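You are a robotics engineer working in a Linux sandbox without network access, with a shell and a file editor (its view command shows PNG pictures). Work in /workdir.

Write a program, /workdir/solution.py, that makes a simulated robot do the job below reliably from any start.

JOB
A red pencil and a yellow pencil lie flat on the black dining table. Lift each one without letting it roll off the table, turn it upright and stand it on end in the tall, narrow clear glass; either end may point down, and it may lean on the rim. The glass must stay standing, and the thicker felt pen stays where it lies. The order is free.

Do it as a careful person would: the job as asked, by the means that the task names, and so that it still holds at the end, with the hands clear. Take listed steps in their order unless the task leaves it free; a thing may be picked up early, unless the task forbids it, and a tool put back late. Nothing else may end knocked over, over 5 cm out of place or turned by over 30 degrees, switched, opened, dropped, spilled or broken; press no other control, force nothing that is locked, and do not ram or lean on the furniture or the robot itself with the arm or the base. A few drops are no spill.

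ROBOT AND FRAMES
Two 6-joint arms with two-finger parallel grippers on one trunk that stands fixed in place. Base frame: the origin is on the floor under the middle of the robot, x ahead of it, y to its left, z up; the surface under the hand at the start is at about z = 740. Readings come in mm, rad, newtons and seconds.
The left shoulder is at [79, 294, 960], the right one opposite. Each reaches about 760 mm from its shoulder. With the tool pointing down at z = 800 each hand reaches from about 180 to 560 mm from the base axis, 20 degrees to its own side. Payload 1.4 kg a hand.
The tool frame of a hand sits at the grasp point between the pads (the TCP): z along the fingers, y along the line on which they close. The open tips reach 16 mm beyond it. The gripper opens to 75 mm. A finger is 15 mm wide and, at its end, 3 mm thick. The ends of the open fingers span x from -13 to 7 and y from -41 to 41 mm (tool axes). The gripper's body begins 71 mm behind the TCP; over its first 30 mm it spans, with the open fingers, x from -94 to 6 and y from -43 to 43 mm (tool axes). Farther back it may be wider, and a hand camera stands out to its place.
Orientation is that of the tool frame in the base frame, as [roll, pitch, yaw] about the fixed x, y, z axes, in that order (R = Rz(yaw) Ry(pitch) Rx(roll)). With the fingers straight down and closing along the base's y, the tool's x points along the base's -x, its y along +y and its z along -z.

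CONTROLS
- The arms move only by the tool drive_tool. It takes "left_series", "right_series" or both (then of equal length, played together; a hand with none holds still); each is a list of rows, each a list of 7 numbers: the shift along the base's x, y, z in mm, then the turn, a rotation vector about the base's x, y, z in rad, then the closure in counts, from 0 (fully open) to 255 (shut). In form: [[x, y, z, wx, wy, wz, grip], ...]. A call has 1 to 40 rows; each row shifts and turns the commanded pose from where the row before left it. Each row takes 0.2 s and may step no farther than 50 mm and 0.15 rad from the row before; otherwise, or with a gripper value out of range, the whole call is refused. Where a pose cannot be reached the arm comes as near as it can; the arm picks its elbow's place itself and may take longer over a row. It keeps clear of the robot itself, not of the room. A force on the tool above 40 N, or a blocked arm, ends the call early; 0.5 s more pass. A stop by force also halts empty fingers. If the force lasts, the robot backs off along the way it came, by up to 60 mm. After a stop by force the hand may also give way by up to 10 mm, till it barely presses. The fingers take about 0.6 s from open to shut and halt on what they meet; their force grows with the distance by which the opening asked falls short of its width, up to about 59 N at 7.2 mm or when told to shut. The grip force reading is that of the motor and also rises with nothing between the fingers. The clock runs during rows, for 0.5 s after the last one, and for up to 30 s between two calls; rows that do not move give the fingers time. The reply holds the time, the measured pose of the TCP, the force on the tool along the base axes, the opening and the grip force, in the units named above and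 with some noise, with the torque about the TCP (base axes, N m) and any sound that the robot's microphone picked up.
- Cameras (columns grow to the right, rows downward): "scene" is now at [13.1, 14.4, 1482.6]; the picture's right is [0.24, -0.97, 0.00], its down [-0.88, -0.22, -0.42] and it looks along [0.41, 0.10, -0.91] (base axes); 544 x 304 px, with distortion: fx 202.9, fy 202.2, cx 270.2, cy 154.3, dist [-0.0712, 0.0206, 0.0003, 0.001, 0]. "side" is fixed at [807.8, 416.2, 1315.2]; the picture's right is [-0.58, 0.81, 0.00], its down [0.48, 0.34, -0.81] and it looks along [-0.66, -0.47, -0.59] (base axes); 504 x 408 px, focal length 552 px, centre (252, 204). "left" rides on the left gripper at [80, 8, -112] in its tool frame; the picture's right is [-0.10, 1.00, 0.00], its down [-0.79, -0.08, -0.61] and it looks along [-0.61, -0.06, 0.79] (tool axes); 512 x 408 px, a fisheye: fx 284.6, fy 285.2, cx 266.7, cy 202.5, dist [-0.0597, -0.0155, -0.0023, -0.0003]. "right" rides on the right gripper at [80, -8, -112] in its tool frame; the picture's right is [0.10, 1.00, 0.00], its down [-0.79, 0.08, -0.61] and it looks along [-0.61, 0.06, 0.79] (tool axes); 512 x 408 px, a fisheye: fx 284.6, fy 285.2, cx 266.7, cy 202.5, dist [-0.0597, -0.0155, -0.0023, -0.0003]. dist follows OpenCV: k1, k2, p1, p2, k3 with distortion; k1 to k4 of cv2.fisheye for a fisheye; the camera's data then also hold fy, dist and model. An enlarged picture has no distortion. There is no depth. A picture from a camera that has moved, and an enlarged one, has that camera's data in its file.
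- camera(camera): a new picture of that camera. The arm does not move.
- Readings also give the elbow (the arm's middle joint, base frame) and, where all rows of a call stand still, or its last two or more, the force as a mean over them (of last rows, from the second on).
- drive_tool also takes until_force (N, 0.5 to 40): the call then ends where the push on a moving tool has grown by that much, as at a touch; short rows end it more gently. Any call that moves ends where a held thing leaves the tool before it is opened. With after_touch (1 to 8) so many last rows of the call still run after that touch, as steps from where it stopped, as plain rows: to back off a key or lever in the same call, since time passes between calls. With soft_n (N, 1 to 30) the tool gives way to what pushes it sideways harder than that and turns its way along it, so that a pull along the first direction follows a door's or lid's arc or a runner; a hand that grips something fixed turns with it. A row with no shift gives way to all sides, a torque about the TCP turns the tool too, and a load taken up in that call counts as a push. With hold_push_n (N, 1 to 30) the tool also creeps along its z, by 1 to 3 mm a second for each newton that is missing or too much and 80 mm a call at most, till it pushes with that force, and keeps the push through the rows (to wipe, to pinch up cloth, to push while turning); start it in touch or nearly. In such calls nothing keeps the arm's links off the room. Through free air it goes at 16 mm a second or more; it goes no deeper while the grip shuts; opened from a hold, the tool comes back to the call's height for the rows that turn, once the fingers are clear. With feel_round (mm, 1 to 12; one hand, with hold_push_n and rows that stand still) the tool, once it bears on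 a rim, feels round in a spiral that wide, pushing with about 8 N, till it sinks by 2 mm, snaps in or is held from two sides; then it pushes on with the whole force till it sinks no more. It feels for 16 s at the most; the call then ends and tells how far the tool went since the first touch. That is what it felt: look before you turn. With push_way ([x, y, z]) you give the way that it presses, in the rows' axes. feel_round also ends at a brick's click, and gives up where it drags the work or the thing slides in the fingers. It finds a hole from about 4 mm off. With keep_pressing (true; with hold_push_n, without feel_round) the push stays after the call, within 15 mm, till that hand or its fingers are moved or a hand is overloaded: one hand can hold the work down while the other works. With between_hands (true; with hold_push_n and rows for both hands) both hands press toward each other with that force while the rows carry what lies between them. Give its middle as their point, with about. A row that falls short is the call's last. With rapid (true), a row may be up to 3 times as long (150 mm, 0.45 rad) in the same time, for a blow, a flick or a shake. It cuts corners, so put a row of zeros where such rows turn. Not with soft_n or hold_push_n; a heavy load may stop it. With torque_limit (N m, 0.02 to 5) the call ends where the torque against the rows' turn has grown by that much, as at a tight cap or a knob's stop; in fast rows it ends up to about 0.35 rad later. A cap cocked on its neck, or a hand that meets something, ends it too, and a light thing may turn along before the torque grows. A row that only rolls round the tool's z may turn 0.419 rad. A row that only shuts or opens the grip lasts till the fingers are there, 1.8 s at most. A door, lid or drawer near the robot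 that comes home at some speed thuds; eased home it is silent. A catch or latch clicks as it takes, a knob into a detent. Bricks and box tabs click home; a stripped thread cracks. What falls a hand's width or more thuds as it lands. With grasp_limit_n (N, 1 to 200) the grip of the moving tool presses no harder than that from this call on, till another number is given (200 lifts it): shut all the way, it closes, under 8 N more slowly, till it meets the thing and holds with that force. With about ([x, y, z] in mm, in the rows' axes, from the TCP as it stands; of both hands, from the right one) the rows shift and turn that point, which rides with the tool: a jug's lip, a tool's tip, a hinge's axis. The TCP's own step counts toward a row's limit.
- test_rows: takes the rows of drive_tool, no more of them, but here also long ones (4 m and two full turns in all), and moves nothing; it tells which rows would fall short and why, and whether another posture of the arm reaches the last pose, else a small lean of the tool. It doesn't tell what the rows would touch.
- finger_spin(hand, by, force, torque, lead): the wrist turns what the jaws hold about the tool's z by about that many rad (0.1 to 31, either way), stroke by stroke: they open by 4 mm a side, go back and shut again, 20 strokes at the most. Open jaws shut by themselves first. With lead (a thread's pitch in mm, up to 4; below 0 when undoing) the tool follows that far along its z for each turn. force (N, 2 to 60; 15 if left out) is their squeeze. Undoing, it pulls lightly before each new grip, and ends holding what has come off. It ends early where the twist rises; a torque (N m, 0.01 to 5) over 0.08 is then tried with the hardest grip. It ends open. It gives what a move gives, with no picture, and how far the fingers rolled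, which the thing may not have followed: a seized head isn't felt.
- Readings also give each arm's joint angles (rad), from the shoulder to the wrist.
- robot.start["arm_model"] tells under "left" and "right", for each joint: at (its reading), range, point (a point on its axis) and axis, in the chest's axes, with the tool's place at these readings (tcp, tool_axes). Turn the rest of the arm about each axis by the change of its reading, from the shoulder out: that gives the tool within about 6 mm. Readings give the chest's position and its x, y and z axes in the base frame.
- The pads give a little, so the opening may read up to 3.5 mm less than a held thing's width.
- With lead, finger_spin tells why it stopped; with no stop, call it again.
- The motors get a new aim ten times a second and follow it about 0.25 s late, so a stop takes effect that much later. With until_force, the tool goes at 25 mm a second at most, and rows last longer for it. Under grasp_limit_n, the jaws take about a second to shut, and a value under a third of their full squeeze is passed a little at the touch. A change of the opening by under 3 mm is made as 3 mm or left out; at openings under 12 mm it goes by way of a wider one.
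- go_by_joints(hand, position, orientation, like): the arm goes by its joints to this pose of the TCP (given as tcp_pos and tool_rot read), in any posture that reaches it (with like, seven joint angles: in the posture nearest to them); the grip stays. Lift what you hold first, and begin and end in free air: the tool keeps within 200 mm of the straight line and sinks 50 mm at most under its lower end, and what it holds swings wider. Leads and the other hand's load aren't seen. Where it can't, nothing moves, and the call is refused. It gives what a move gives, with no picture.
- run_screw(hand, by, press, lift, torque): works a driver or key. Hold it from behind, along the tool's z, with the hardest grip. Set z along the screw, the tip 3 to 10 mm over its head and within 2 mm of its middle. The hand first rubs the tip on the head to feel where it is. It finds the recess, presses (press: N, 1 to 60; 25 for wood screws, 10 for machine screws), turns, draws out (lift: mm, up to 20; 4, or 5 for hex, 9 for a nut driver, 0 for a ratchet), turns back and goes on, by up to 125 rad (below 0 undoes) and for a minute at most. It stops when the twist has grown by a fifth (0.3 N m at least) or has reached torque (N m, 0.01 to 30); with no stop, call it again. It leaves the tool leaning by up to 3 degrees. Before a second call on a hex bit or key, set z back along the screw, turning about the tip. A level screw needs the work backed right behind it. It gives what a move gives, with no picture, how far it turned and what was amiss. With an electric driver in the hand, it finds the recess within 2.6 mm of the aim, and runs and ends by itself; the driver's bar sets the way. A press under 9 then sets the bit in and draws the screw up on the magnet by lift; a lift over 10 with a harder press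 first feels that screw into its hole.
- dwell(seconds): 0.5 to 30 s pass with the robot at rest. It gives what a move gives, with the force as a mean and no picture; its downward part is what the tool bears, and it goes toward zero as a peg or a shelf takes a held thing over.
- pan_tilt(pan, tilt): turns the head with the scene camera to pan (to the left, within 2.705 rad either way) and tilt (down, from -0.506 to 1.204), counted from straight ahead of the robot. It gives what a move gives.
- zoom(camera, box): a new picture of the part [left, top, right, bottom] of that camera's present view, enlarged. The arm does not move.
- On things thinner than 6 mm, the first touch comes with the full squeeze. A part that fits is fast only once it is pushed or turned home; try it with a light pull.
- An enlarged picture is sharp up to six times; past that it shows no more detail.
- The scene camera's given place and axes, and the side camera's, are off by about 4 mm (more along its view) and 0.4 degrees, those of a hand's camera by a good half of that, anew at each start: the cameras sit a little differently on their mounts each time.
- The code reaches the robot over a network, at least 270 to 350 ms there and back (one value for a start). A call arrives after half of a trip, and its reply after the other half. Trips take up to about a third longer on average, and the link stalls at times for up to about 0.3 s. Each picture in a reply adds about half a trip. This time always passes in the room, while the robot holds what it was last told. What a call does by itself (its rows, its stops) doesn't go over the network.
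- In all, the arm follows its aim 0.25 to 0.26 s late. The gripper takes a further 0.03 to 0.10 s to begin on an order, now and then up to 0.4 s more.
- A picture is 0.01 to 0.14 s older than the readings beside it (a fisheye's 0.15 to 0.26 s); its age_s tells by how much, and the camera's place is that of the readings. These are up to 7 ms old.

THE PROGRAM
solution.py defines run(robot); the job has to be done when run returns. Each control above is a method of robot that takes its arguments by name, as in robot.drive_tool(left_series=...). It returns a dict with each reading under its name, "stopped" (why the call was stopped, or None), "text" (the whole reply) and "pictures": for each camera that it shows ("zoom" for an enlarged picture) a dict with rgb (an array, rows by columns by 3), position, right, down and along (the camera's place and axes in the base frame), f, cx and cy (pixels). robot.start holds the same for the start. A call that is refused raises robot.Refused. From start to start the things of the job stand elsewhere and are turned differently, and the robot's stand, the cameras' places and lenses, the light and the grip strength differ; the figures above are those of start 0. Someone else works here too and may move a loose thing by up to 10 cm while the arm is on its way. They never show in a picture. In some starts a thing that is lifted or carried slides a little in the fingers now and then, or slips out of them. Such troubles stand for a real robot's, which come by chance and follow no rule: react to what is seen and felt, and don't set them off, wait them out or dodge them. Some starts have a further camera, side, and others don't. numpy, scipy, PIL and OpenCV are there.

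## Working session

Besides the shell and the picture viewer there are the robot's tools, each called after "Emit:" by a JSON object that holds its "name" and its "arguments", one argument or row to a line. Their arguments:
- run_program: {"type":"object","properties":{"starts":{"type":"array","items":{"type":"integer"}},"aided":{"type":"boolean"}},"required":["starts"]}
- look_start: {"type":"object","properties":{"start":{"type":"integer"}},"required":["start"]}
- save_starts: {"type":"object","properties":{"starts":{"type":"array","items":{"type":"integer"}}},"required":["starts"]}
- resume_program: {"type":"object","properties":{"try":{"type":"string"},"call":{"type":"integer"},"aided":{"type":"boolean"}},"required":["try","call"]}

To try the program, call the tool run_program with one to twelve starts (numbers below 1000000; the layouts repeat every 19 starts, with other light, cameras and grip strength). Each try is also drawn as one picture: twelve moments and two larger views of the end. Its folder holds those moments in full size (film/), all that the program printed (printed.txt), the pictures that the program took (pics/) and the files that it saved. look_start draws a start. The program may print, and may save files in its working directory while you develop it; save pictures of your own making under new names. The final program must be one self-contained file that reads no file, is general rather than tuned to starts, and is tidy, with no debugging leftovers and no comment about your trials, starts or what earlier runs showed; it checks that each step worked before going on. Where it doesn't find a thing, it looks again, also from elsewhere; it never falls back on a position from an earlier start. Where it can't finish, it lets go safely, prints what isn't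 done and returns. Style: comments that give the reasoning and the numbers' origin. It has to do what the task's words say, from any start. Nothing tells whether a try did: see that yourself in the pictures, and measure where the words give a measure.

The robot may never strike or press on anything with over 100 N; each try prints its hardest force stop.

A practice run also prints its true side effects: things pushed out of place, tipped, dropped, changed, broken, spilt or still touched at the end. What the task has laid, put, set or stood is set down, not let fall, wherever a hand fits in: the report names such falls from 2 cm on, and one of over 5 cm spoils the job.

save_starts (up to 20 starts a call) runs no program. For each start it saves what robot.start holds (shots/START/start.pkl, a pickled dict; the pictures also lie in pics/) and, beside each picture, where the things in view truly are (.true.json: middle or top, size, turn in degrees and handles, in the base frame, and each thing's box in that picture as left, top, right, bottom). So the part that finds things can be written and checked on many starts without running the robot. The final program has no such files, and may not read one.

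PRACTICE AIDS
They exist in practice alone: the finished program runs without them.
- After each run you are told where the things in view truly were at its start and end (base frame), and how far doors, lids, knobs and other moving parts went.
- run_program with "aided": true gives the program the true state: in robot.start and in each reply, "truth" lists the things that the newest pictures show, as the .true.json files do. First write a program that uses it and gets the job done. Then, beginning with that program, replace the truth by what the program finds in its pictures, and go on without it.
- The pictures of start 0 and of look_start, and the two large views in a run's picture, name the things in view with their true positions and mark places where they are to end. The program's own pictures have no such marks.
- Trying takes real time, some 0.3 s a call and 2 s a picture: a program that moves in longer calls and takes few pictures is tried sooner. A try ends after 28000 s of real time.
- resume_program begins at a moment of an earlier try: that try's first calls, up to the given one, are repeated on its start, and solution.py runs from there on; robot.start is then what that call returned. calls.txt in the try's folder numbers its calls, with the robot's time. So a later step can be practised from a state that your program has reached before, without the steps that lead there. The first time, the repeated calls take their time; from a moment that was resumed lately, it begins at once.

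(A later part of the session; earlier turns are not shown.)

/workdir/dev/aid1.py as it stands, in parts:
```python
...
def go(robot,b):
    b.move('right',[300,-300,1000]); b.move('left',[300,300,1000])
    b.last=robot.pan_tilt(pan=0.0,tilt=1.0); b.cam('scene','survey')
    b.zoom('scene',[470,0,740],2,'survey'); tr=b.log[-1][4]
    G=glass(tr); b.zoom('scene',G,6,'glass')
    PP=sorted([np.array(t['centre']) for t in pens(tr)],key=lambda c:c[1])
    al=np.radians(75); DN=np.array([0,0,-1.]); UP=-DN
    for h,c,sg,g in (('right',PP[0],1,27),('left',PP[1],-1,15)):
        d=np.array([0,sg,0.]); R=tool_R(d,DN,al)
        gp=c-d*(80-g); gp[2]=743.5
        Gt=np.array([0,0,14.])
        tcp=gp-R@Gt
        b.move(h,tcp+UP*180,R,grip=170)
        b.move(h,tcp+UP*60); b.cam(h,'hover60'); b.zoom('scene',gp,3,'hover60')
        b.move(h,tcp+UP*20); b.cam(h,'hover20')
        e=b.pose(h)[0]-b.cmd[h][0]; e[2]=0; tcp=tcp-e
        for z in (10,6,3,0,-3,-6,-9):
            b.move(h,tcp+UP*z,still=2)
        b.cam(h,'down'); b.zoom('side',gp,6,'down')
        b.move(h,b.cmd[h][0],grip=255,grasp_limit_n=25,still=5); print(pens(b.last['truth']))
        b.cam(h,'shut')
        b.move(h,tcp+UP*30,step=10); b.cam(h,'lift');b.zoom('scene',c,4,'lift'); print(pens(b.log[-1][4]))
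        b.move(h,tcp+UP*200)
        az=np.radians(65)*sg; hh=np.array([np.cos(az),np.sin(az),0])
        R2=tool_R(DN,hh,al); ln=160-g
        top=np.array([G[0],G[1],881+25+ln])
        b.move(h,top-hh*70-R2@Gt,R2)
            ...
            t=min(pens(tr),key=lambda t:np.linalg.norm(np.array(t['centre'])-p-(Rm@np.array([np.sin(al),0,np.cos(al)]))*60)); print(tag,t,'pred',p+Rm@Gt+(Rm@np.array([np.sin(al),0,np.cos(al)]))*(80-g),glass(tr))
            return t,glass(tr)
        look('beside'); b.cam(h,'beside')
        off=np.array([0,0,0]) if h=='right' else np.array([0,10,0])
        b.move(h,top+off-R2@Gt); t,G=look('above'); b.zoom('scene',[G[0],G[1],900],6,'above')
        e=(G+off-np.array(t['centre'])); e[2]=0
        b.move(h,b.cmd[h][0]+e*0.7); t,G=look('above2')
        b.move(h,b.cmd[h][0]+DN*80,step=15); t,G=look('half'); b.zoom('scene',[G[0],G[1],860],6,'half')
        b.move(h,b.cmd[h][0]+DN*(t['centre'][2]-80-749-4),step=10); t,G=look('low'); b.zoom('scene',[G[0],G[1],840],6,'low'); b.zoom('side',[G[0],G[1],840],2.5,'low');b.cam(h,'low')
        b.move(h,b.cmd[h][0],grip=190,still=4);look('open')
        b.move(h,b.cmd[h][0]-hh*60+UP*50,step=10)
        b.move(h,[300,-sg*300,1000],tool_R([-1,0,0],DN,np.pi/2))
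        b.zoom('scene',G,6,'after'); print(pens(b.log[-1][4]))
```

View /workdir/dev/t.png

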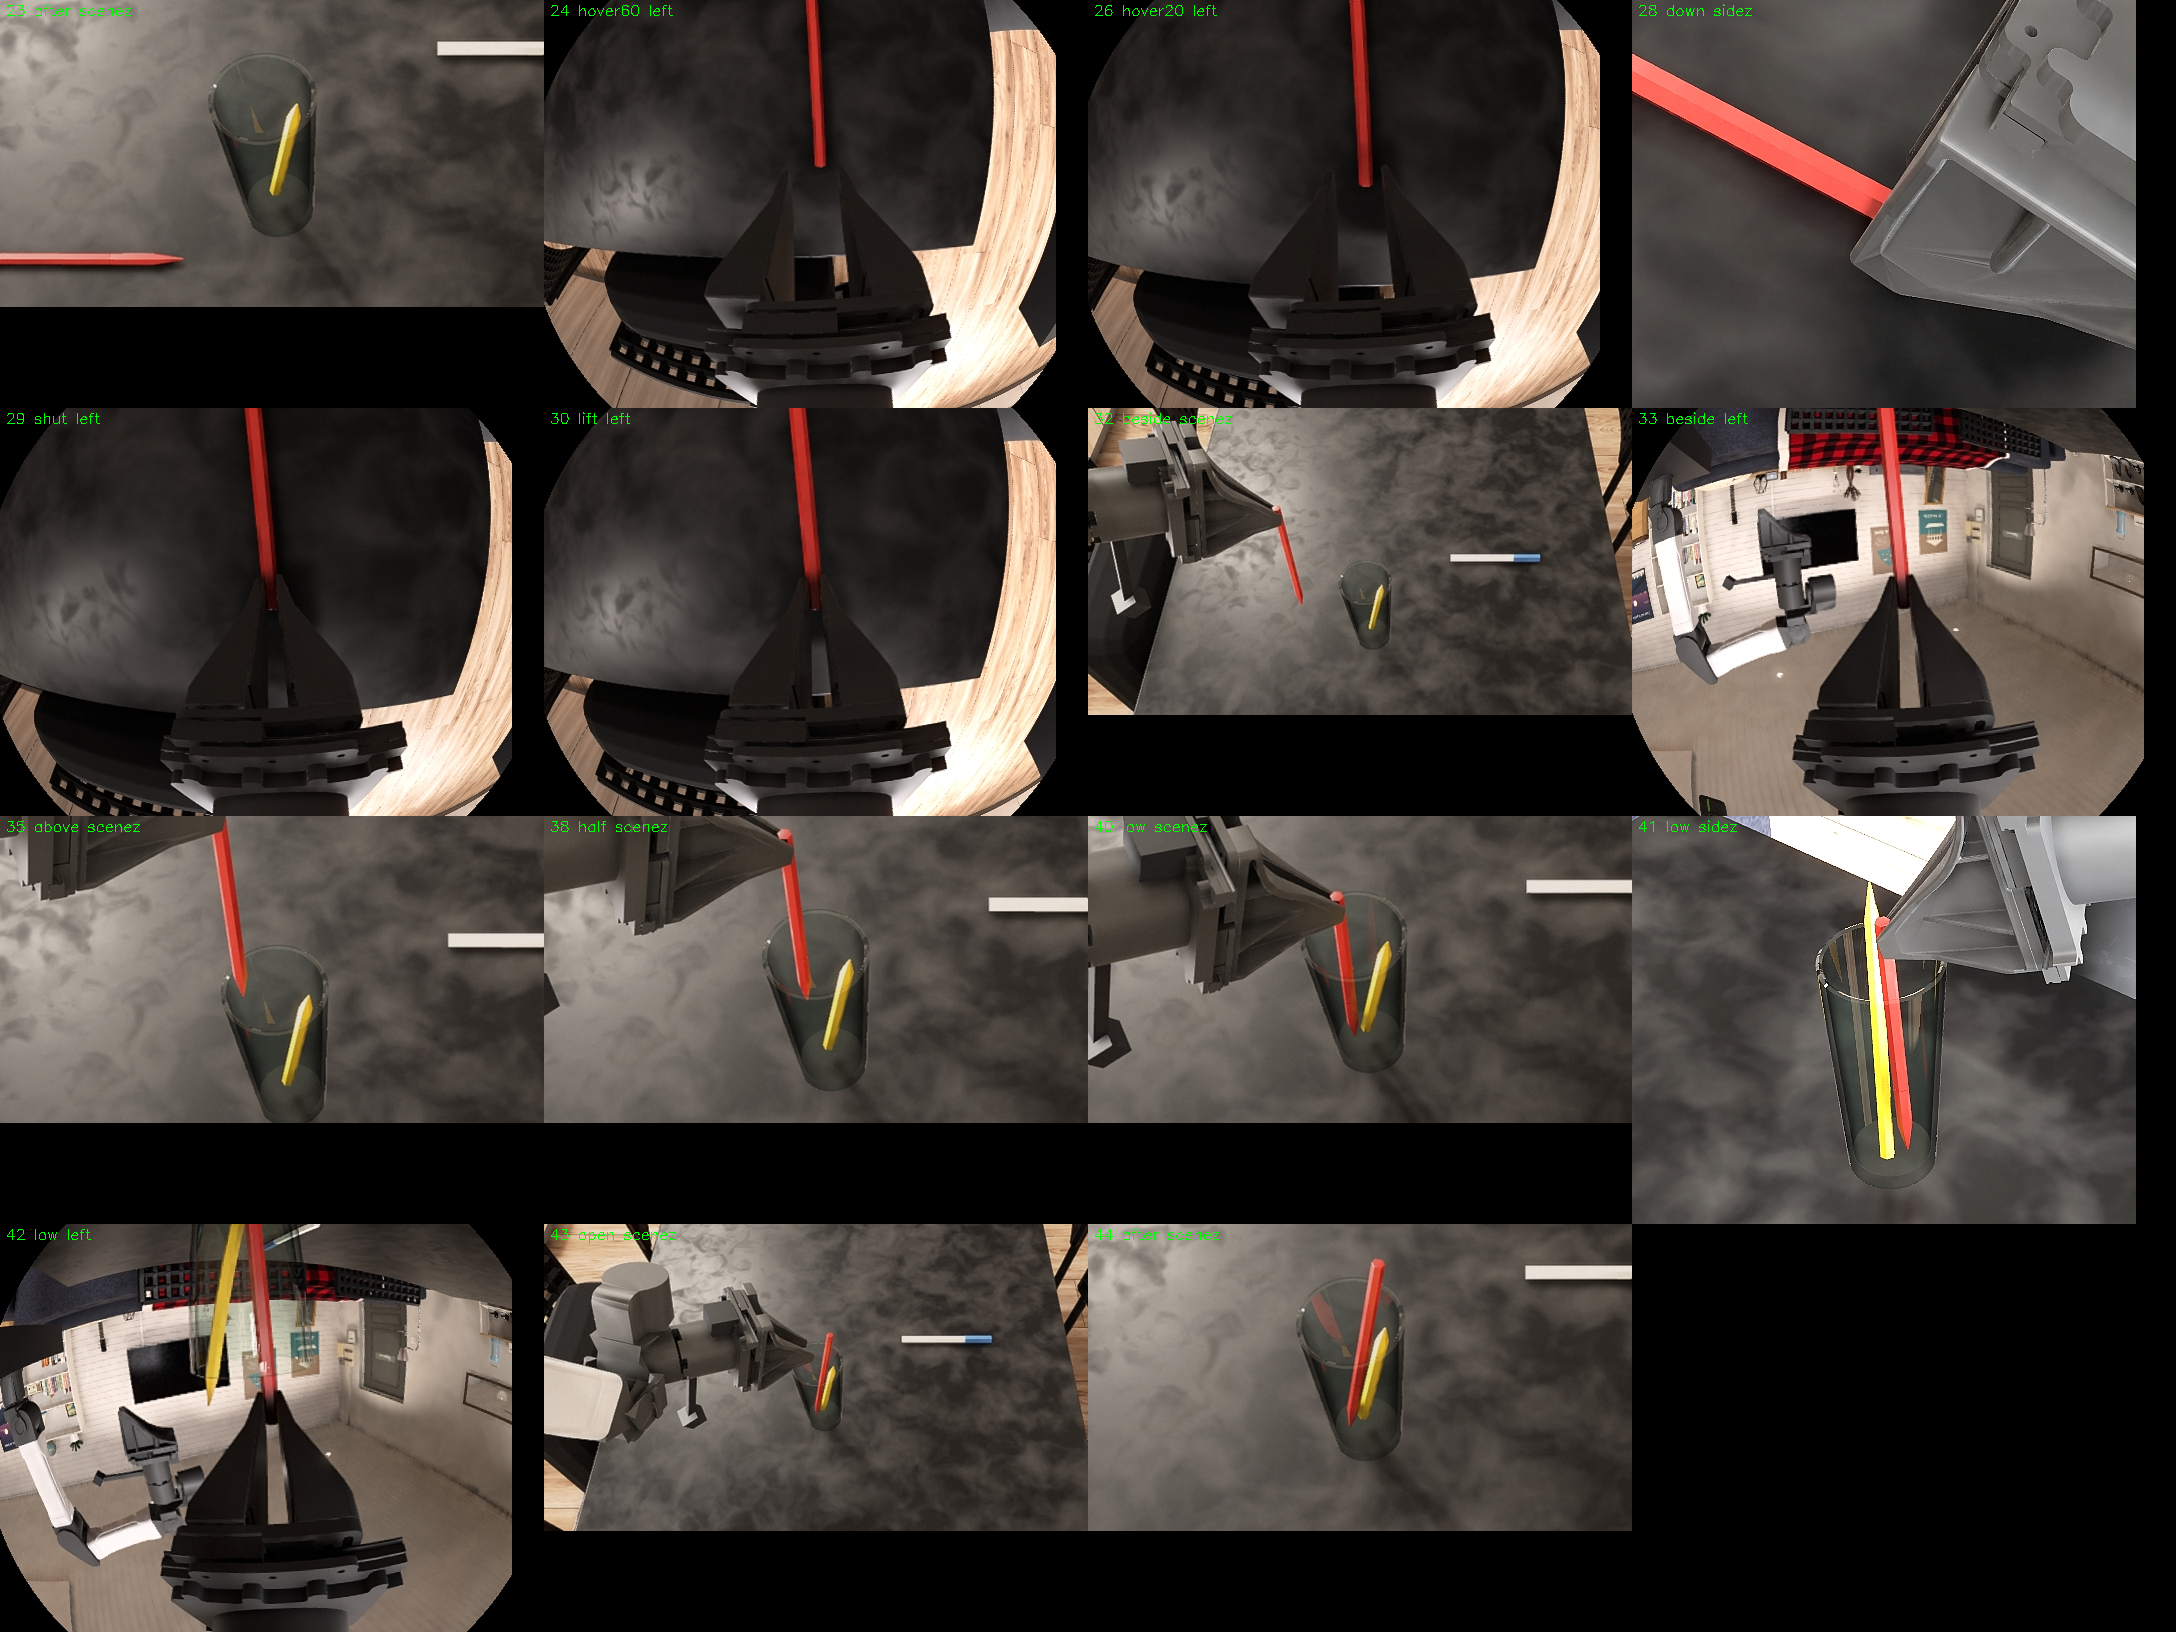

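```bash
cd /workdir; sed -i "s/b.zoom('side',gp,6,'down')/pass/; s/ b.zoom('side',\[G\[0\],G\[1\],840\],2.5,'low');b.cam(h,'low')//; s/for z in (10,6,3,0,-3,-6,-9)/for z in (6,0,-4,-8,-12)/" dev/aid1.py; sed -i "s/b.zoom('scene',\[470,0,740\],2,'survey')/print(list(robot.start['pictures'])); b.zoom('scene',[470,0,740],2,'survey')/" dev/aid1.py; cat dev/lib0.py dev/aid1.py > solution.py
```

```text
(no output)
```

Emit:
{"name": "run_program", "arguments": {
  "starts": [101,102,103,104,105,106,107,108,109,110,111,112],
  "aided": true
}}

```text
start 101: the program ran to its end; ended at 112 s after 80 calls; force stops 0; side effects: none; picture: runs/005_start101/film.png
truly, at the start (base frame, mm): coloured pencil middle [370.0, 215.0, 744.0], turned -90.0 degrees; tall glass top [420.0, 68.0, 749.0], turned -2.0 degrees; coloured pencil middle [370.0, -125.0, 744.0], turned -90.0 degrees; tall glass middle [420.0, 68.0, 810.0], turned -2.0 degrees; felt pen middle [540.0, -105.0, 746.0], turned -90.0 degrees; backpack middle [500.0, 439.0, 622.0]
truly, at the end (base frame, mm): coloured pencil middle [425.0, 85.0, 828.0], turned -69.0 degrees; tall glass top [420.0, 68.0, 749.0], turned -2.0 degrees; coloured pencil middle [417.0, 81.0, 828.0], turned 105.0 degrees; tall glass middle [420.0, 68.0, 810.0], turned -2.0 degrees; felt pen middle [540.0, -105.0, 746.0], turned -90.0 degrees
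] err [-0.8  -2.75 -5.92] [-0.7   0.58  0.06] None F [-0.9, 0.6, -2.0] w 6.6 32.6 t 84.4
move left [ 384.7   143.7  1054.62] err [-1.1   1.1  -1.92] [0.19 0.39 0.74] None F [-3.8, 1.0, -3.1] w 6.6 33.1 t 90.2
beside {'name': 'coloured pencil', 'centre': [397.0, 134.0, 978.0], 'size': [160.0, 8.0, 7.0], 'yaw': 139.0, 'tilt': 89, 'foot_top_z': [898.0, 1058.0]} pred [389.01 132.85 984.  ] [420.  68. 810.]
move left [ 414.28   90.26 1054.62] err [-2.18  2.04 -2.32] [ 0.13  0.39 -0.06] None F [-2.4, 1.9, -1.6] w 6.6 33.2 t 92.9
above {'name': 'coloured pencil', 'centre': [426.0, 84.0, 976.0], 'size': [160.0, 8.0, 7.0], 'yaw': 121.0, 'tilt': 88, 'foot_top_z': [896.0, 1056.0]} pred [417.34  80.2  983.61] [420.  68. 810.]
move left [ 410.08   86.06 1054.62] err [ 0.22  0.54 -1.42] [ 0.25  0.4  -0.01] None F [0.9, 0.4, 0.3] w 6.6 32.9 t 95.1
above2 {'name': 'coloured pencil', 'centre': [424.0, 78.0, 976.0], 'size': [160.0, 8.0, 7.0], 'yaw': 119.0, 'tilt': 88, 'foot_top_z': [896.0, 1056.0]} pred [415.54  74.65 984.48] [420.  68. 810.]
move left [410.08  86.06 974.62] err [1.12 0.44 6.38] [-0.11 -0.45 -0.02] None F [-0.1, -0.2, 1.9] w 6.6 32.5 t 97.8
half {'name': 'coloured pencil', 'centre': [427.0, 75.0, 905.0], 'size': [160.0, 8.0, 7.0], 'yaw': -34.0, 'tilt': 91, 'foot_top_z': [825.0, 985.0]} pred [417.45  74.11 912.45] [420.  68. 810.]
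move left [410.08  86.06 902.62] err [ 1.12 -0.26  4.58] [-0.07 -0.4  -0.02] None F [-0.5, 0.7, 1.9] w 5.9 27.8 t 101.4
low {'name': 'coloured pencil', 'centre': [420.0, 81.0, 828.0], 'size': [160.0, 8.0, 7.0], 'yaw': 97.0, 'tilt': 79, 'foot_top_z': [749.0, 908.0]} pred [417.39  73.46 838.63] [420.  68. 810.]
move left [410.08  86.06 902.62] err [ 1.32 -0.26  4.88] [-0.15 -0.64 -0.04] None F [-0.7, 0.9, 1.7] w 18.9 0.0 t 104.3
open {'name': 'coloured pencil', 'centre': [418.0, 81.0, 828.0], 'size': [160.0, 8.0, 7.0], 'yaw': 102.0, 'tilt': 79, 'foot_top_z': [749.0, 907.0]} pred [417.87  73.35 838.98] [420.  68. 810.]
move left [384.73 140.43 952.62] err [ 1.67  0.07 -1.02] [ 0.15 -0.04  0.19] None F [3.3, -0.6, -0.9] w 18.9 0.0 t 107.5
move left [ 300.  300. 1000.] err [-0.5 -1.9  0.9] [-0.38 -0.28 -0.89] None F [-1.8, 0.0, -0.4] w 18.9 0.0 t 111.3
[{'name': 'coloured pencil', 'centre': [425.0, 85.0, 828.0], 'size': [160.0, 8.0, 7.0], 'yaw': -69.0, 'tilt': 98, 'foot_top_z': [749.0, 908.0]}, {'name': 'coloured pencil', 'centre': [417.0, 81.0, 828.0], 'size': [160.0, 8.0, 7.0], 'yaw': 105.0, 'tilt': 79, 'foot_top_z': [749.0, 908.0]}]

start 102: the program ran to its end; ended at 114 s after 80 calls; force stops 0; side effects: none; picture: runs/005_start102/film.png
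truly, at the start (base frame, mm): coloured pencil middle [420.0, 165.0, 744.0], turned -90.0 degrees; tall glass top [465.0, 24.0, 749.0], turned -179.0 degrees; coloured pencil middle [420.0, -175.0, 744.0], turned -90.0 degrees; tall glass middle [465.0, 24.0, 810.0], turned -179.0 degrees; felt pen middle [590.0, -155.0, 746.0], turned -90.0 degrees
truly, at the end (base frame, mm): coloured pencil middle [465.0, 15.0, 826.0], turned 67.0 degrees; tall glass top [465.0, 24.0, 749.0], turned -179.0 degrees; coloured pencil middle [381.0, -129.0, 744.0], turned -90.0 degrees; tall glass middle [465.0, 24.0, 810.0], turned -179.0 degrees; felt pen middle [590.0, -155.0, 746.0], turned -90.0 degrees
31.15 957.02] err [-3.5   0.65 -5.72] [-0.42  0.97  0.07] None F [-0.4, 0.1, -2.2] w 6.5 39.1 t 86.5
move left [ 429.7    99.7  1054.62] err [-0.4   2.9  -2.42] [0.13 0.9  0.57] None F [-2.2, 0.7, -2.4] w 6.5 39.3 t 92.3
beside {'name': 'coloured pencil', 'centre': [440.0, 94.0, 977.0], 'size': [160.0, 8.0, 7.0], 'yaw': 92.0, 'tilt': 88, 'foot_top_z': [897.0, 1057.0]} pred [434.06  90.55 983.47] [465.  24. 810.]
move left [ 459.28   46.26 1054.62] err [-2.18  2.64 -0.42] [ 0.13  0.39 -0.06] None F [-2.5, 2.0, 0.1] w 6.5 39.7 t 95.0
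above {'name': 'coloured pencil', 'centre': [468.0, 41.0, 979.0], 'size': [160.0, 8.0, 7.0], 'yaw': 77.0, 'tilt': 88, 'foot_top_z': [898.0, 1059.0]} pred [462.34  36.8  985.51] [465.  24. 810.]
move left [ 457.18   41.36 1054.62] err [-1.38  1.84 -0.32] [ 0.13  0.39 -0.06] None F [-1.8, 1.5, -0.3] w 6.5 38.7 t 97.2
above2 {'name': 'coloured pencil', 'centre': [467.0, 35.0, 979.0], 'size': [160.0, 8.0, 7.0], 'yaw': 77.0, 'tilt': 88, 'foot_top_z': [899.0, 1059.0]} pred [461.04  31.1  985.61] [465.  24. 810.]
move left [457.18  41.36 974.62] err [2.42 0.44 4.48] [-0.13 -0.41 -0.01] None F [-0.1, 1.1, 2.0] w 6.5 39.3 t 99.9
half {'name': 'coloured pencil', 'centre': [472.0, 33.0, 904.0], 'size': [160.0, 8.0, 7.0], 'yaw': 56.0, 'tilt': 89, 'foot_top_z': [824.0, 984.0]} pred [465.8   29.39 910.55] [465.  24. 810.]
move left [457.18  41.36 903.62] err [2.92 0.14 4.98] [-0.11 -0.45 -0.08] None F [0.6, 0.5, 2.0] w 6.5 38.6 t 103.7
low {'name': 'coloured pencil', 'centre': [472.0, 33.0, 834.0], 'size': [160.0, 8.0, 7.0], 'yaw': 55.0, 'tilt': 89, 'foot_top_z': [754.0, 914.0]} pred [466.33  29.1  840.05] [465.  24. 810.]
move left [457.18  41.36 903.62] err [2.82 0.34 3.78] [-0.05 -0.31 -0.01] None F [-0.3, 0.4, 1.4] w 18.7 0.1 t 106.7
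open {'name': 'coloured pencil', 'centre': [465.0, 15.0, 826.0], 'size': [160.0, 8.0, 7.0], 'yaw': 67.0, 'tilt': 78, 'foot_top_z': [748.0, 905.0]} pred [466.08  29.38 838.82] [465.  24. 810.]
move left [431.83  95.73 953.62] err [ 4.07 -1.23 -1.92] [-0.17  0.09  0.21] None F [3.9, -0.9, -1.0] w 18.7 0.0 t 109.8
move left [ 300.  300. 1000.] err [ 1.1  0.1 -1.9] [-0.32  0.   -0.49] None F [-4.1, -0.2, -1.9] w 18.7 0.1 t 113.7
[{'name': 'coloured pencil', 'centre': [465.0, 15.0, 826.0], 'size': [160.0, 8.0, 7.0], 'yaw': 67.0, 'tilt': 78, 'foot_top_z': [748.0, 905.0]}, {'name': 'coloured pencil', 'centre': [381.0, -129.0, 744.0], 'size': [160.0, 8.0, 7.0], 'yaw': -90.0, 'tilt': 0, 'foot_top_z': [740.0, 747.0]}]

start 103: the program ran to its end; ended at 111 s after 80 calls; force stops 0; side effects: none; picture: runs/005_start103/film.png
truly, at the start (base frame, mm): coloured pencil middle [370.0, 165.0, 744.0], turned -90.0 degrees; tall glass top [444.0, 21.0, 749.0], turned 92.0 degrees; coloured pencil middle [370.0, -175.0, 744.0], turned -90.0 degrees; tall glass middle [444.0, 21.0, 810.0], turned 92.0 degrees; felt pen middle [540.0, -155.0, 746.0], turned -90.0 degrees; backpack middle [500.0, 389.0, 622.0]
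truly, at the end (base frame, mm): coloured pencil middle [433.0, 19.0, 827.0], turned 36.0 degrees; tall glass top [444.0, 21.0, 749.0], turned 92.0 degrees; coloured pencil middle [375.0, -244.0, 744.0], turned -85.0 degrees; felt pen middle [540.0, -155.0, 746.0], turned -90.0 degrees; tall glass middle [444.0, 21.0, 810.0], turned 92.0 degrees; backpack middle [500.0, 389.0, 622.0]
57.02] err [-1.7   0.95 -7.42] [-0.82  0.97  0.24] None F [0.9, 0.9, -1.8] w 6.4 49.2 t 84.0
move left [ 408.7    96.7  1054.62] err [-1.2   4.8  -5.82] [0.38 0.65 0.87] None F [-2.9, 0.0, -3.4] w 5.8 24.9 t 89.8
beside {'name': 'coloured pencil', 'centre': [413.0, 88.0, 983.0], 'size': [160.0, 8.0, 7.0], 'yaw': 60.0, 'tilt': 90, 'foot_top_z': [902.0, 1063.0]} pred [412.62  89.78 980.04] [444.  21. 810.]
move left [ 438.28   43.26 1054.62] err [-3.08  3.44 -6.02] [ 0.56  0.68 -0.05] None F [-2.4, 2.0, -1.6] w 5.8 25.1 t 92.3
above {'name': 'coloured pencil', 'centre': [440.0, 33.0, 982.0], 'size': [160.0, 8.0, 7.0], 'yaw': 63.0, 'tilt': 90, 'foot_top_z': [902.0, 1062.0]} pred [440.08  35.11 979.8 ] [444.  21. 810.]
move left [ 441.08   41.86 1054.62] err [-2.98  3.94 -5.32] [ 0.49  0.56 -0.12] None F [-4.6, 1.1, -1.7] w 5.8 24.9 t 94.5
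above2 {'name': 'coloured pencil', 'centre': [443.0, 32.0, 983.0], 'size': [160.0, 8.0, 7.0], 'yaw': 59.0, 'tilt': 90, 'foot_top_z': [903.0, 1063.0]} pred [443.11  34.12 980.52] [444.  21. 810.]
move left [441.08  41.86 974.62] err [0.82 2.14 0.18] [ 0.27 -0.17  0.05] None F [0.0, 0.2, 2.5] w 5.8 25.0 t 97.2
half {'name': 'coloured pencil', 'centre': [448.0, 30.0, 909.0], 'size': [160.0, 8.0, 7.0], 'yaw': 39.0, 'tilt': 91, 'foot_top_z': [829.0, 989.0]} pred [447.83  32.07 906.14] [444.  21. 810.]
move left [441.08  41.86 898.62] err [-0.18  1.64  1.08] [ 0.23 -0.22  0.1 ] None F [0.4, 0.9, 1.8] w 5.8 24.7 t 100.8
low {'name': 'coloured pencil', 'centre': [448.0, 30.0, 834.0], 'size': [160.0, 8.0, 7.0], 'yaw': 37.0, 'tilt': 91, 'foot_top_z': [753.0, 914.0]} pred [446.9   31.52 831.05] [444.  21. 810.]
move left [441.08  41.86 898.62] err [-0.18  1.84  0.68] [ 0.25 -0.14  0.05] None F [-1.0, 1.4, 2.6] w 18.9 0.0 t 103.7
open {'name': 'coloured pencil', 'centre': [445.0, 28.0, 829.0], 'size': [160.0, 8.0, 7.0], 'yaw': 37.0, 'tilt': 92, 'foot_top_z': [749.0, 909.0]} pred [446.79  31.75 830.64] [444.  21. 810.]
move left [415.73  96.23 948.62] err [ 2.57  0.57 -3.02] [ 0.29 -0.07  0.52] None F [6.0, -1.6, -2.8] w 18.9 0.1 t 106.8
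move left [ 300.  300. 1000.] err [-1.7  2.4 -2.8] [-0.02  0.   -0.38] None F [-3.5, -0.4, -1.6] w 18.9 0.0 t 110.7
[{'name': 'coloured pencil', 'centre': [433.0, 19.0, 827.0], 'size': [160.0, 8.0, 7.0], 'yaw': 36.0, 'tilt': 96, 'foot_top_z': [748.0, 905.0]}, {'name': 'coloured pencil', 'centre': [375.0, -244.0, 744.0], 'size': [160.0, 8.0, 7.0], 'yaw': -85.0, 'tilt': 180, 'foot_top_z': [740.0, 747.0]}]

start 104: the program ran to its end; ended at 116 s after 80 calls; force stops 0; side effects: none; picture: runs/005_start104/film.png
truly, at the start (base frame, mm): coloured pencil middle [420.0, 115.0, 744.0], turned -90.0 degrees; tall glass top [478.0, -33.0, 749.0], turned 3.0 degrees; coloured pencil middle [420.0, -225.0, 744.0], turned -90.0 degrees; tall glass middle [478.0, -33.0, 810.0], turned 3.0 degrees; felt pen middle [590.0, -205.0, 746.0], turned -90.0 degrees; backpack middle [550.0, 339.0, 622.0]
truly, at the end (base frame, mm): coloured pencil middle [476.0, -19.0, 828.0], turned -79.0 degrees; tall glass top [478.0, -33.0, 749.0], turned 3.0 degrees; coloured pencil middle [376.0, -179.0, 744.0], turned -90.0 degrees; tall glass middle [478.0, -33.0, 810.0], turned 3.0 degrees; felt pen middle [590.0, -205.0, 746.0], turned -90.0 degrees
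.95 -5.92] [-0.07  0.86 -0.13] None F [-2.7, 1.3, -3.1] w 6.8 26.0 t 87.3
move left [ 442.7    42.7  1054.62] err [-0.4   2.8  -2.62] [0.19 0.78 0.67] None F [-3.2, 2.0, 0.1] w 6.8 26.1 t 93.2
beside {'name': 'coloured pencil', 'centre': [436.0, 30.0, 994.0], 'size': [160.0, 8.0, 7.0], 'yaw': -95.0, 'tilt': 93, 'foot_top_z': [914.0, 1074.0]} pred [447.22  33.53 983.26] [478. -33. 810.]
move left [ 472.28  -10.74 1054.62] err [-2.28  2.14 -2.82] [ 0.32  0.53 -0.28] None F [-4.0, 1.9, -1.2] w 6.8 25.8 t 95.9
above {'name': 'coloured pencil', 'centre': [464.0, -24.0, 993.0], 'size': [160.0, 8.0, 7.0], 'yaw': -95.0, 'tilt': 93, 'foot_top_z': [913.0, 1074.0]} pred [475.02 -20.5  983.06] [478. -33. 810.]
move left [ 482.08  -10.04 1054.62] err [-1.68  0.24 -0.12] [0.09 0.07 0.02] None F [-3.8, 1.7, -1.7] w 6.8 26.1 t 98.3
above2 {'name': 'coloured pencil', 'centre': [473.0, -28.0, 996.0], 'size': [160.0, 8.0, 7.0], 'yaw': -88.0, 'tilt': 93, 'foot_top_z': [916.0, 1076.0]} pred [486.04 -21.94 985.85] [478. -33. 810.]
move left [482.08 -10.04 974.62] err [ 1.02 -1.26  5.68] [-0.14 -0.39  0.04] None F [-0.6, -0.5, 2.7] w 6.8 26.6 t 101.2
half {'name': 'coloured pencil', 'centre': [477.0, -29.0, 922.0], 'size': [160.0, 8.0, 7.0], 'yaw': -81.0, 'tilt': 94, 'foot_top_z': [842.0, 1002.0]} pred [489.3  -23.71 911.75] [478. -33. 810.]
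move left [482.08 -10.04 885.62] err [ 1.52 -0.86  5.18] [-0.15 -0.35  0.11] None F [-1.0, -0.3, 2.9] w 6.8 26.1 t 105.1
low {'name': 'coloured pencil', 'centre': [478.0, -29.0, 833.0], 'size': [160.0, 8.0, 7.0], 'yaw': -82.0, 'tilt': 94, 'foot_top_z': [753.0, 913.0]} pred [489.76 -23.33 822.25] [478. -33. 810.]
move left [482.08 -10.04 885.62] err [ 1.42 -0.86  4.98] [-0.17 -0.31  0.23] None F [-0.1, -0.7, 0.7] w 18.9 0.0 t 108.2
open {'name': 'coloured pencil', 'centre': [477.0, -19.0, 828.0], 'size': [160.0, 8.0, 7.0], 'yaw': -82.0, 'tilt': 100, 'foot_top_z': [749.0, 907.0]} pred [489.64 -23.34 822.05] [478. -33. 810.]
move left [456.73  44.33 935.62] err [ 2.57 -1.43 -1.62] [-0.22  0.2   0.45] None F [3.7, -1.3, -0.3] w 18.9 0.1 t 111.3
move left [ 300.  300. 1000.] err [-0.6 -1.  -0.3] [-0.32  0.   -0.49] None F [-3.3, -0.6, -1.8] w 18.9 0.3 t 115.2
[{'name': 'coloured pencil', 'centre': [476.0, -19.0, 828.0], 'size': [160.0, 8.0, 7.0], 'yaw': -79.0, 'tilt': 101, 'foot_top_z': [749.0, 907.0]}, {'name': 'coloured pencil', 'centre': [376.0, -179.0, 744.0], 'size': [160.0, 8.0, 7.0], 'yaw': -90.0, 'tilt': 0, 'foot_top_z': [740.0, 747.0]}]

start 105: the program ran to its end; ended at 113 s after 80 calls; force stops 0; side effects: none; picture: runs/005_start105/film.png
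truly, at the start (base frame, mm): coloured pencil middle [470.0, 165.0, 744.0], turned -90.0 degrees; tall glass top [512.0, 19.0, 749.0], turned -88.0 degrees; coloured pencil middle [470.0, -175.0, 744.0], turned -90.0 degrees; tall glass middle [512.0, 19.0, 810.0], turned -88.0 degrees; felt pen middle [640.0, -155.0, 746.0], turned -90.0 degrees
truly, at the end (base frame, mm): coloured pencil middle [516.0, 10.0, 826.0], turned 83.0 degrees; tall glass top [512.0, 19.0, 749.0], turned -88.0 degrees; coloured pencil middle [506.0, 7.0, 828.0], turned -113.0 degrees; tall glass middle [512.0, 19.0, 810.0], turned -88.0 degrees; felt pen middle [640.0, -155.0, 746.0], turned -90.0 degrees
err [-2.1   1.75 -6.62] [-0.01  0.97 -0.27] None F [-2.0, 0.4, -2.3] w 6.8 36.8 t 85.2
move left [ 476.7    94.7  1054.62] err [-2.6   4.   -1.42] [-0.07  0.41  0.76] None F [-2.1, 0.5, -1.1] w 6.8 36.4 t 91.1
beside {'name': 'coloured pencil', 'centre': [487.0, 90.0, 975.0], 'size': [160.0, 8.0, 7.0], 'yaw': 87.0, 'tilt': 88, 'foot_top_z': [895.0, 1055.0]} pred [479.49  86.43 984.55] [512.  19. 810.]
move left [ 506.28   41.26 1054.62] err [-3.58  3.64 -1.42] [ 0.07 -0.14 -0.22] None F [-4.4, 1.7, -1.5] w 6.8 36.0 t 93.7
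above {'name': 'coloured pencil', 'centre': [516.0, 38.0, 974.0], 'size': [160.0, 8.0, 7.0], 'yaw': 74.0, 'tilt': 88, 'foot_top_z': [893.0, 1054.0]} pred [508.54  32.7  984.58] [512.  19. 810.]
move left [ 503.48   34.96 1054.62] err [-3.18  3.54 -1.52] [ 0.16  0.06 -0.26] None F [-4.3, 1.3, -0.8] w 6.8 36.5 t 96.0
above2 {'name': 'coloured pencil', 'centre': [514.0, 32.0, 973.0], 'size': [160.0, 8.0, 7.0], 'yaw': 78.0, 'tilt': 87, 'foot_top_z': [893.0, 1053.0]} pred [505.88  26.41 984.44] [512.  19. 810.]
move left [503.48  34.96 974.62] err [-1.08  1.64  6.88] [-0.17 -0.91 -0.19] None F [0.9, 0.3, 2.0] w 6.8 36.8 t 98.7
half {'name': 'coloured pencil', 'centre': [517.0, 29.0, 902.0], 'size': [160.0, 8.0, 7.0], 'yaw': 58.0, 'tilt': 88, 'foot_top_z': [822.0, 982.0]} pred [509.16  24.12 913.01] [512.  19. 810.]
move left [503.48  34.96 905.62] err [-1.08  1.64  5.48] [-0.11 -0.75 -0.06] None F [0.1, 0.4, 1.9] w 6.8 36.7 t 102.1
low {'name': 'coloured pencil', 'centre': [517.0, 29.0, 832.0], 'size': [160.0, 8.0, 7.0], 'yaw': 62.0, 'tilt': 88, 'foot_top_z': [752.0, 912.0]} pred [509.    24.21 842.58] [512.  19. 810.]
move left [503.48  34.96 905.62] err [-0.88  1.94  4.98] [-0.11 -0.75 -0.06] None F [-0.6, -0.3, 1.8] w 18.7 0.1 t 105.1
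open {'name': 'coloured pencil', 'centre': [506.0, 7.0, 828.0], 'size': [160.0, 8.0, 7.0], 'yaw': -113.0, 'tilt': 102, 'foot_top_z': [749.0, 907.0]} pred [509.2   24.51 842.08] [512.  19. 810.]
move left [478.13  89.33 955.62] err [ 0.37  0.67 -1.72] [-0.03 -0.07  0.31] None F [4.4, -0.8, -1.1] w 18.7 0.0 t 108.3
move left [ 300.  300. 1000.] err [-1.6  0.1  1.3] [-0.43  0.12 -0.72] None F [-2.7, 0.2, -1.2] w 18.7 0.1 t 112.1
[{'name': 'coloured pencil', 'centre': [516.0, 10.0, 826.0], 'size': [160.0, 8.0, 7.0], 'yaw': 83.0, 'tilt': 75, 'foot_top_z': [748.0, 904.0]}, {'name': 'coloured pencil', 'centre': [506.0, 7.0, 828.0], 'size': [160.0, 8.0, 7.0], 'yaw': -113.0, 'tilt': 102, 'foot_top_z': [749.0, 907.0]}]

start 106: the program ran to its end; ended at 112 s after 80 calls; force stops 0; side effects: tall glass tipped; tall glass was pushed out of place; picture: runs/005_start106/film.png
truly, at the start (base frame, mm): coloured pencil middle [420.0, 165.0, 744.0], turned -90.0 degrees; tall glass top [486.0, 18.0, 749.0], turned -89.0 degrees; coloured pencil middle [420.0, -175.0, 744.0], turned -90.0 degrees; tall glass middle [486.0, 18.0, 810.0], turned -89.0 degrees; felt pen middle [590.0, -155.0, 746.0], turned -90.0 degrees
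truly, at the end (base frame, mm): coloured pencil middle [520.0, 153.0, 744.0], turned -84.0 degrees; tall glass top [459.0, 51.0, 765.0], turned 176.0 degrees; coloured pencil middle [557.0, 46.0, 744.0], turned 54.0 degrees; tall glass middle [465.0, 112.0, 768.0], turned 176.0 degrees; felt pen middle [590.0, -155.0, 746.0], turned -90.0 degrees
err [ 1.   -0.85 -7.92] [-0.59  0.86 -0.02] None F [-0.3, 0.8, -2.2] w 7.0 23.4 t 84.5
move left [ 465.7   182.7  1054.62] err [-0.6  -0.2  -0.22] [0.28 0.07 0.54] None F [-4.2, -2.0, -1.3] w 6.7 22.3 t 90.4
beside {'name': 'coloured pencil', 'centre': [472.0, 172.0, 979.0], 'size': [160.0, 8.0, 7.0], 'yaw': 155.0, 'tilt': 88, 'foot_top_z': [899.0, 1059.0]} pred [470.84 170.64 985.71] [501. 107. 768.]
move left [ 495.28  129.26 1054.62] err [-2.68  2.44 -0.32] [ 0.09  0.07 -0.21] None F [-3.9, 0.2, -1.3] w 6.7 22.0 t 93.0
above {'name': 'coloured pencil', 'centre': [500.0, 125.0, 977.0], 'size': [160.0, 8.0, 7.0], 'yaw': 147.0, 'tilt': 88, 'foot_top_z': [897.0, 1057.0]} pred [498.19 119.54 985.65] [501. 107. 768.]
move left [ 495.98  123.66 1054.62] err [-2.88  2.64 -0.82] [ 0.13  0.13 -0.26] None F [-3.9, 0.2, -1.1] w 6.7 21.6 t 95.2
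above2 {'name': 'coloured pencil', 'centre': [501.0, 119.0, 976.0], 'size': [160.0, 8.0, 7.0], 'yaw': 146.0, 'tilt': 88, 'foot_top_z': [896.0, 1057.0]} pred [498.6  114.17 985.14] [501. 107. 768.]
move left [495.98 123.66 974.62] err [0.62 1.24 5.78] [ 0.02 -0.76 -0.06] None F [-0.4, 0.4, 2.3] w 6.7 21.9 t 97.9
half {'name': 'coloured pencil', 'centre': [505.0, 118.0, 903.0], 'size': [160.0, 8.0, 7.0], 'yaw': 134.0, 'tilt': 88, 'foot_top_z': [823.0, 983.0]} pred [503.21 112.66 911.85] [501. 107. 768.]
move left [495.98 123.66 904.62] err [3.92 2.04 7.68] [ 0.22 -2.36  0.02] None F [0.1, -0.4, 1.9] w 5.9 28.3 t 101.8
low {'name': 'coloured pencil', 'centre': [523.0, 95.0, 840.0], 'size': [160.0, 8.0, 7.0], 'yaw': -62.0, 'tilt': 107, 'foot_top_z': [762.0, 917.0]} pred [508.44 113.71 843.92] [481. 110. 768.]
move left [495.98 123.66 904.62] err [3.42 1.74 7.18] [ 0.25 -2.28 -0.03] None F [1.2, -0.4, 1.3] w 19.0 0.2 t 104.9
open {'name': 'coloured pencil', 'centre': [520.0, 153.0, 744.0], 'size': [160.0, 8.0, 7.0], 'yaw': -84.0, 'tilt': 120, 'foot_top_z': [739.0, 749.0]} pred [507.83 113.44 843.4 ] [465. 112. 768.]
move left [470.63 178.03 954.62] err [ 0.67  1.27 -4.02] [0.34 0.22 0.31] None F [-1.2, -2.5, -2.0] w 19.0 0.0 t 108.0
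move left [ 300.  300. 1000.] err [-1.6 -0.7 -0.2] [-0.26 -0.11 -0.89] None F [-2.2, -0.4, -2.6] w 19.0 0.1 t 111.8
[{'name': 'coloured pencil', 'centre': [520.0, 153.0, 744.0], 'size': [160.0, 8.0, 7.0], 'yaw': -84.0, 'tilt': 120, 'foot_top_z': [739.0, 749.0]}, {'name': 'coloured pencil', 'centre': [557.0, 46.0, 744.0], 'size': [160.0, 8.0, 7.0], 'yaw': 54.0, 'tilt': 0, 'foot_top_z': [740.0, 747.0]}]

start 107: the program ran to its end; ended at 113 s after 80 calls; force stops 0; side effects: none; picture: runs/005_start107/film.png
truly, at the start (base frame, mm): coloured pencil middle [420.0, 215.0, 744.0], turned -90.0 degrees; tall glass top [567.0, 72.0, 749.0], turned -90.0 degrees; coloured pencil middle [420.0, -125.0, 744.0], turned -90.0 degrees; tall glass middle [567.0, 72.0, 810.0], turned -90.0 degrees; felt pen middle [590.0, -105.0, 746.0], turned -90.0 degrees
truly, at the end (base frame, mm): coloured pencil middle [558.0, 71.0, 826.0], turned 35.0 degrees; tall glass top [567.0, 72.0, 749.0], turned -90.0 degrees; coloured pencil middle [409.0, -53.0, 744.0], turned -90.0 degrees; tall glass middle [567.0, 72.0, 810.0], turned -90.0 degrees
82.75 957.02] err [ 0.2  -3.05 -7.72] [-0.71  1.13  0.31] None F [-0.4, -0.2, -2.1] w 6.1 25.6 t 85.1
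move left [ 531.7   147.7  1054.62] err [-0.2   3.3   1.18] [0.03 0.21 0.67] None F [-8.5, -1.2, -3.7] w 6.1 25.3 t 91.0
beside {'name': 'coloured pencil', 'centre': [539.0, 141.0, 994.0], 'size': [160.0, 8.0, 7.0], 'yaw': 52.0, 'tilt': 91, 'foot_top_z': [913.0, 1074.0]} pred [537.11 138.84 987.15] [567.  72. 810.]
move left [ 561.28   94.26 1054.62] err [-2.78  2.54  0.58] [-0.04  0.35 -0.34] None F [-5.2, 0.5, -1.3] w 6.1 25.5 t 93.5
above {'name': 'coloured pencil', 'centre': [565.0, 85.0, 994.0], 'size': [160.0, 8.0, 7.0], 'yaw': 49.0, 'tilt': 91, 'foot_top_z': [914.0, 1074.0]} pred [563.72  84.46 986.55] [567.  72. 810.]
move left [ 562.68   92.16 1054.62] err [-3.78  3.74 -0.02] [-0.    0.4  -0.34] None F [-6.0, 1.0, -0.9] w 6.1 25.7 t 95.7
above2 {'name': 'coloured pencil', 'centre': [565.0, 84.0, 993.0], 'size': [160.0, 8.0, 7.0], 'yaw': 49.0, 'tilt': 91, 'foot_top_z': [913.0, 1073.0]} pred [564.06  83.61 985.94] [567.  72. 810.]
move left [562.68  92.16 974.62] err [1.22 1.64 6.38] [-0.14 -0.54 -0.26] None F [0.2, 0.0, 1.6] w 6.1 25.5 t 98.4
half {'name': 'coloured pencil', 'centre': [572.0, 81.0, 920.0], 'size': [160.0, 8.0, 7.0], 'yaw': 39.0, 'tilt': 92, 'foot_top_z': [840.0, 1001.0]} pred [570.2   81.35 912.46] [567.  72. 810.]
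move left [562.68  92.16 887.62] err [1.72 1.04 6.98] [-0.07 -0.54 -0.15] None F [1.2, 1.3, 1.5] w 6.1 25.2 t 102.2
low {'name': 'coloured pencil', 'centre': [573.0, 80.0, 834.0], 'size': [160.0, 8.0, 7.0], 'yaw': 39.0, 'tilt': 92, 'foot_top_z': [754.0, 914.0]} pred [570.73  80.84 826.05] [567.  72. 810.]
move left [562.68  92.16 887.62] err [1.52 1.04 6.78] [-0.17 -0.6  -0.26] None F [0.7, -0.3, 1.7] w 19.2 0.0 t 105.1
open {'name': 'coloured pencil', 'centre': [570.0, 78.0, 829.0], 'size': [160.0, 8.0, 7.0], 'yaw': 40.0, 'tilt': 92, 'foot_top_z': [749.0, 909.0]} pred [570.57  80.71 825.88] [567.  72. 810.]
move left [537.33 146.53 937.62] err [ 3.57 -0.33 -5.02] [0.02 0.35 0.29] None F [3.4, -0.9, -1.6] w 19.2 0.2 t 108.2
move left [ 300.  300. 1000.] err [-1.3 -0.5  2.5] [-0.49 -0.17 -0.49] None F [-3.7, -0.4, -1.4] w 19.2 0.1 t 112.1
[{'name': 'coloured pencil', 'centre': [558.0, 71.0, 826.0], 'size': [160.0, 8.0, 7.0], 'yaw': 35.0, 'tilt': 96, 'foot_top_z': [748.0, 904.0]}, {'name': 'coloured pencil', 'centre': [409.0, -53.0, 744.0], 'size': [160.0, 8.0, 7.0], 'yaw': -90.0, 'tilt': 0, 'foot_top_z': [740.0, 747.0]}]

start 108: the program ran to its end; ended at 120 s after 80 calls; force stops 0; side effects: none; picture: runs/005_start108/film.png
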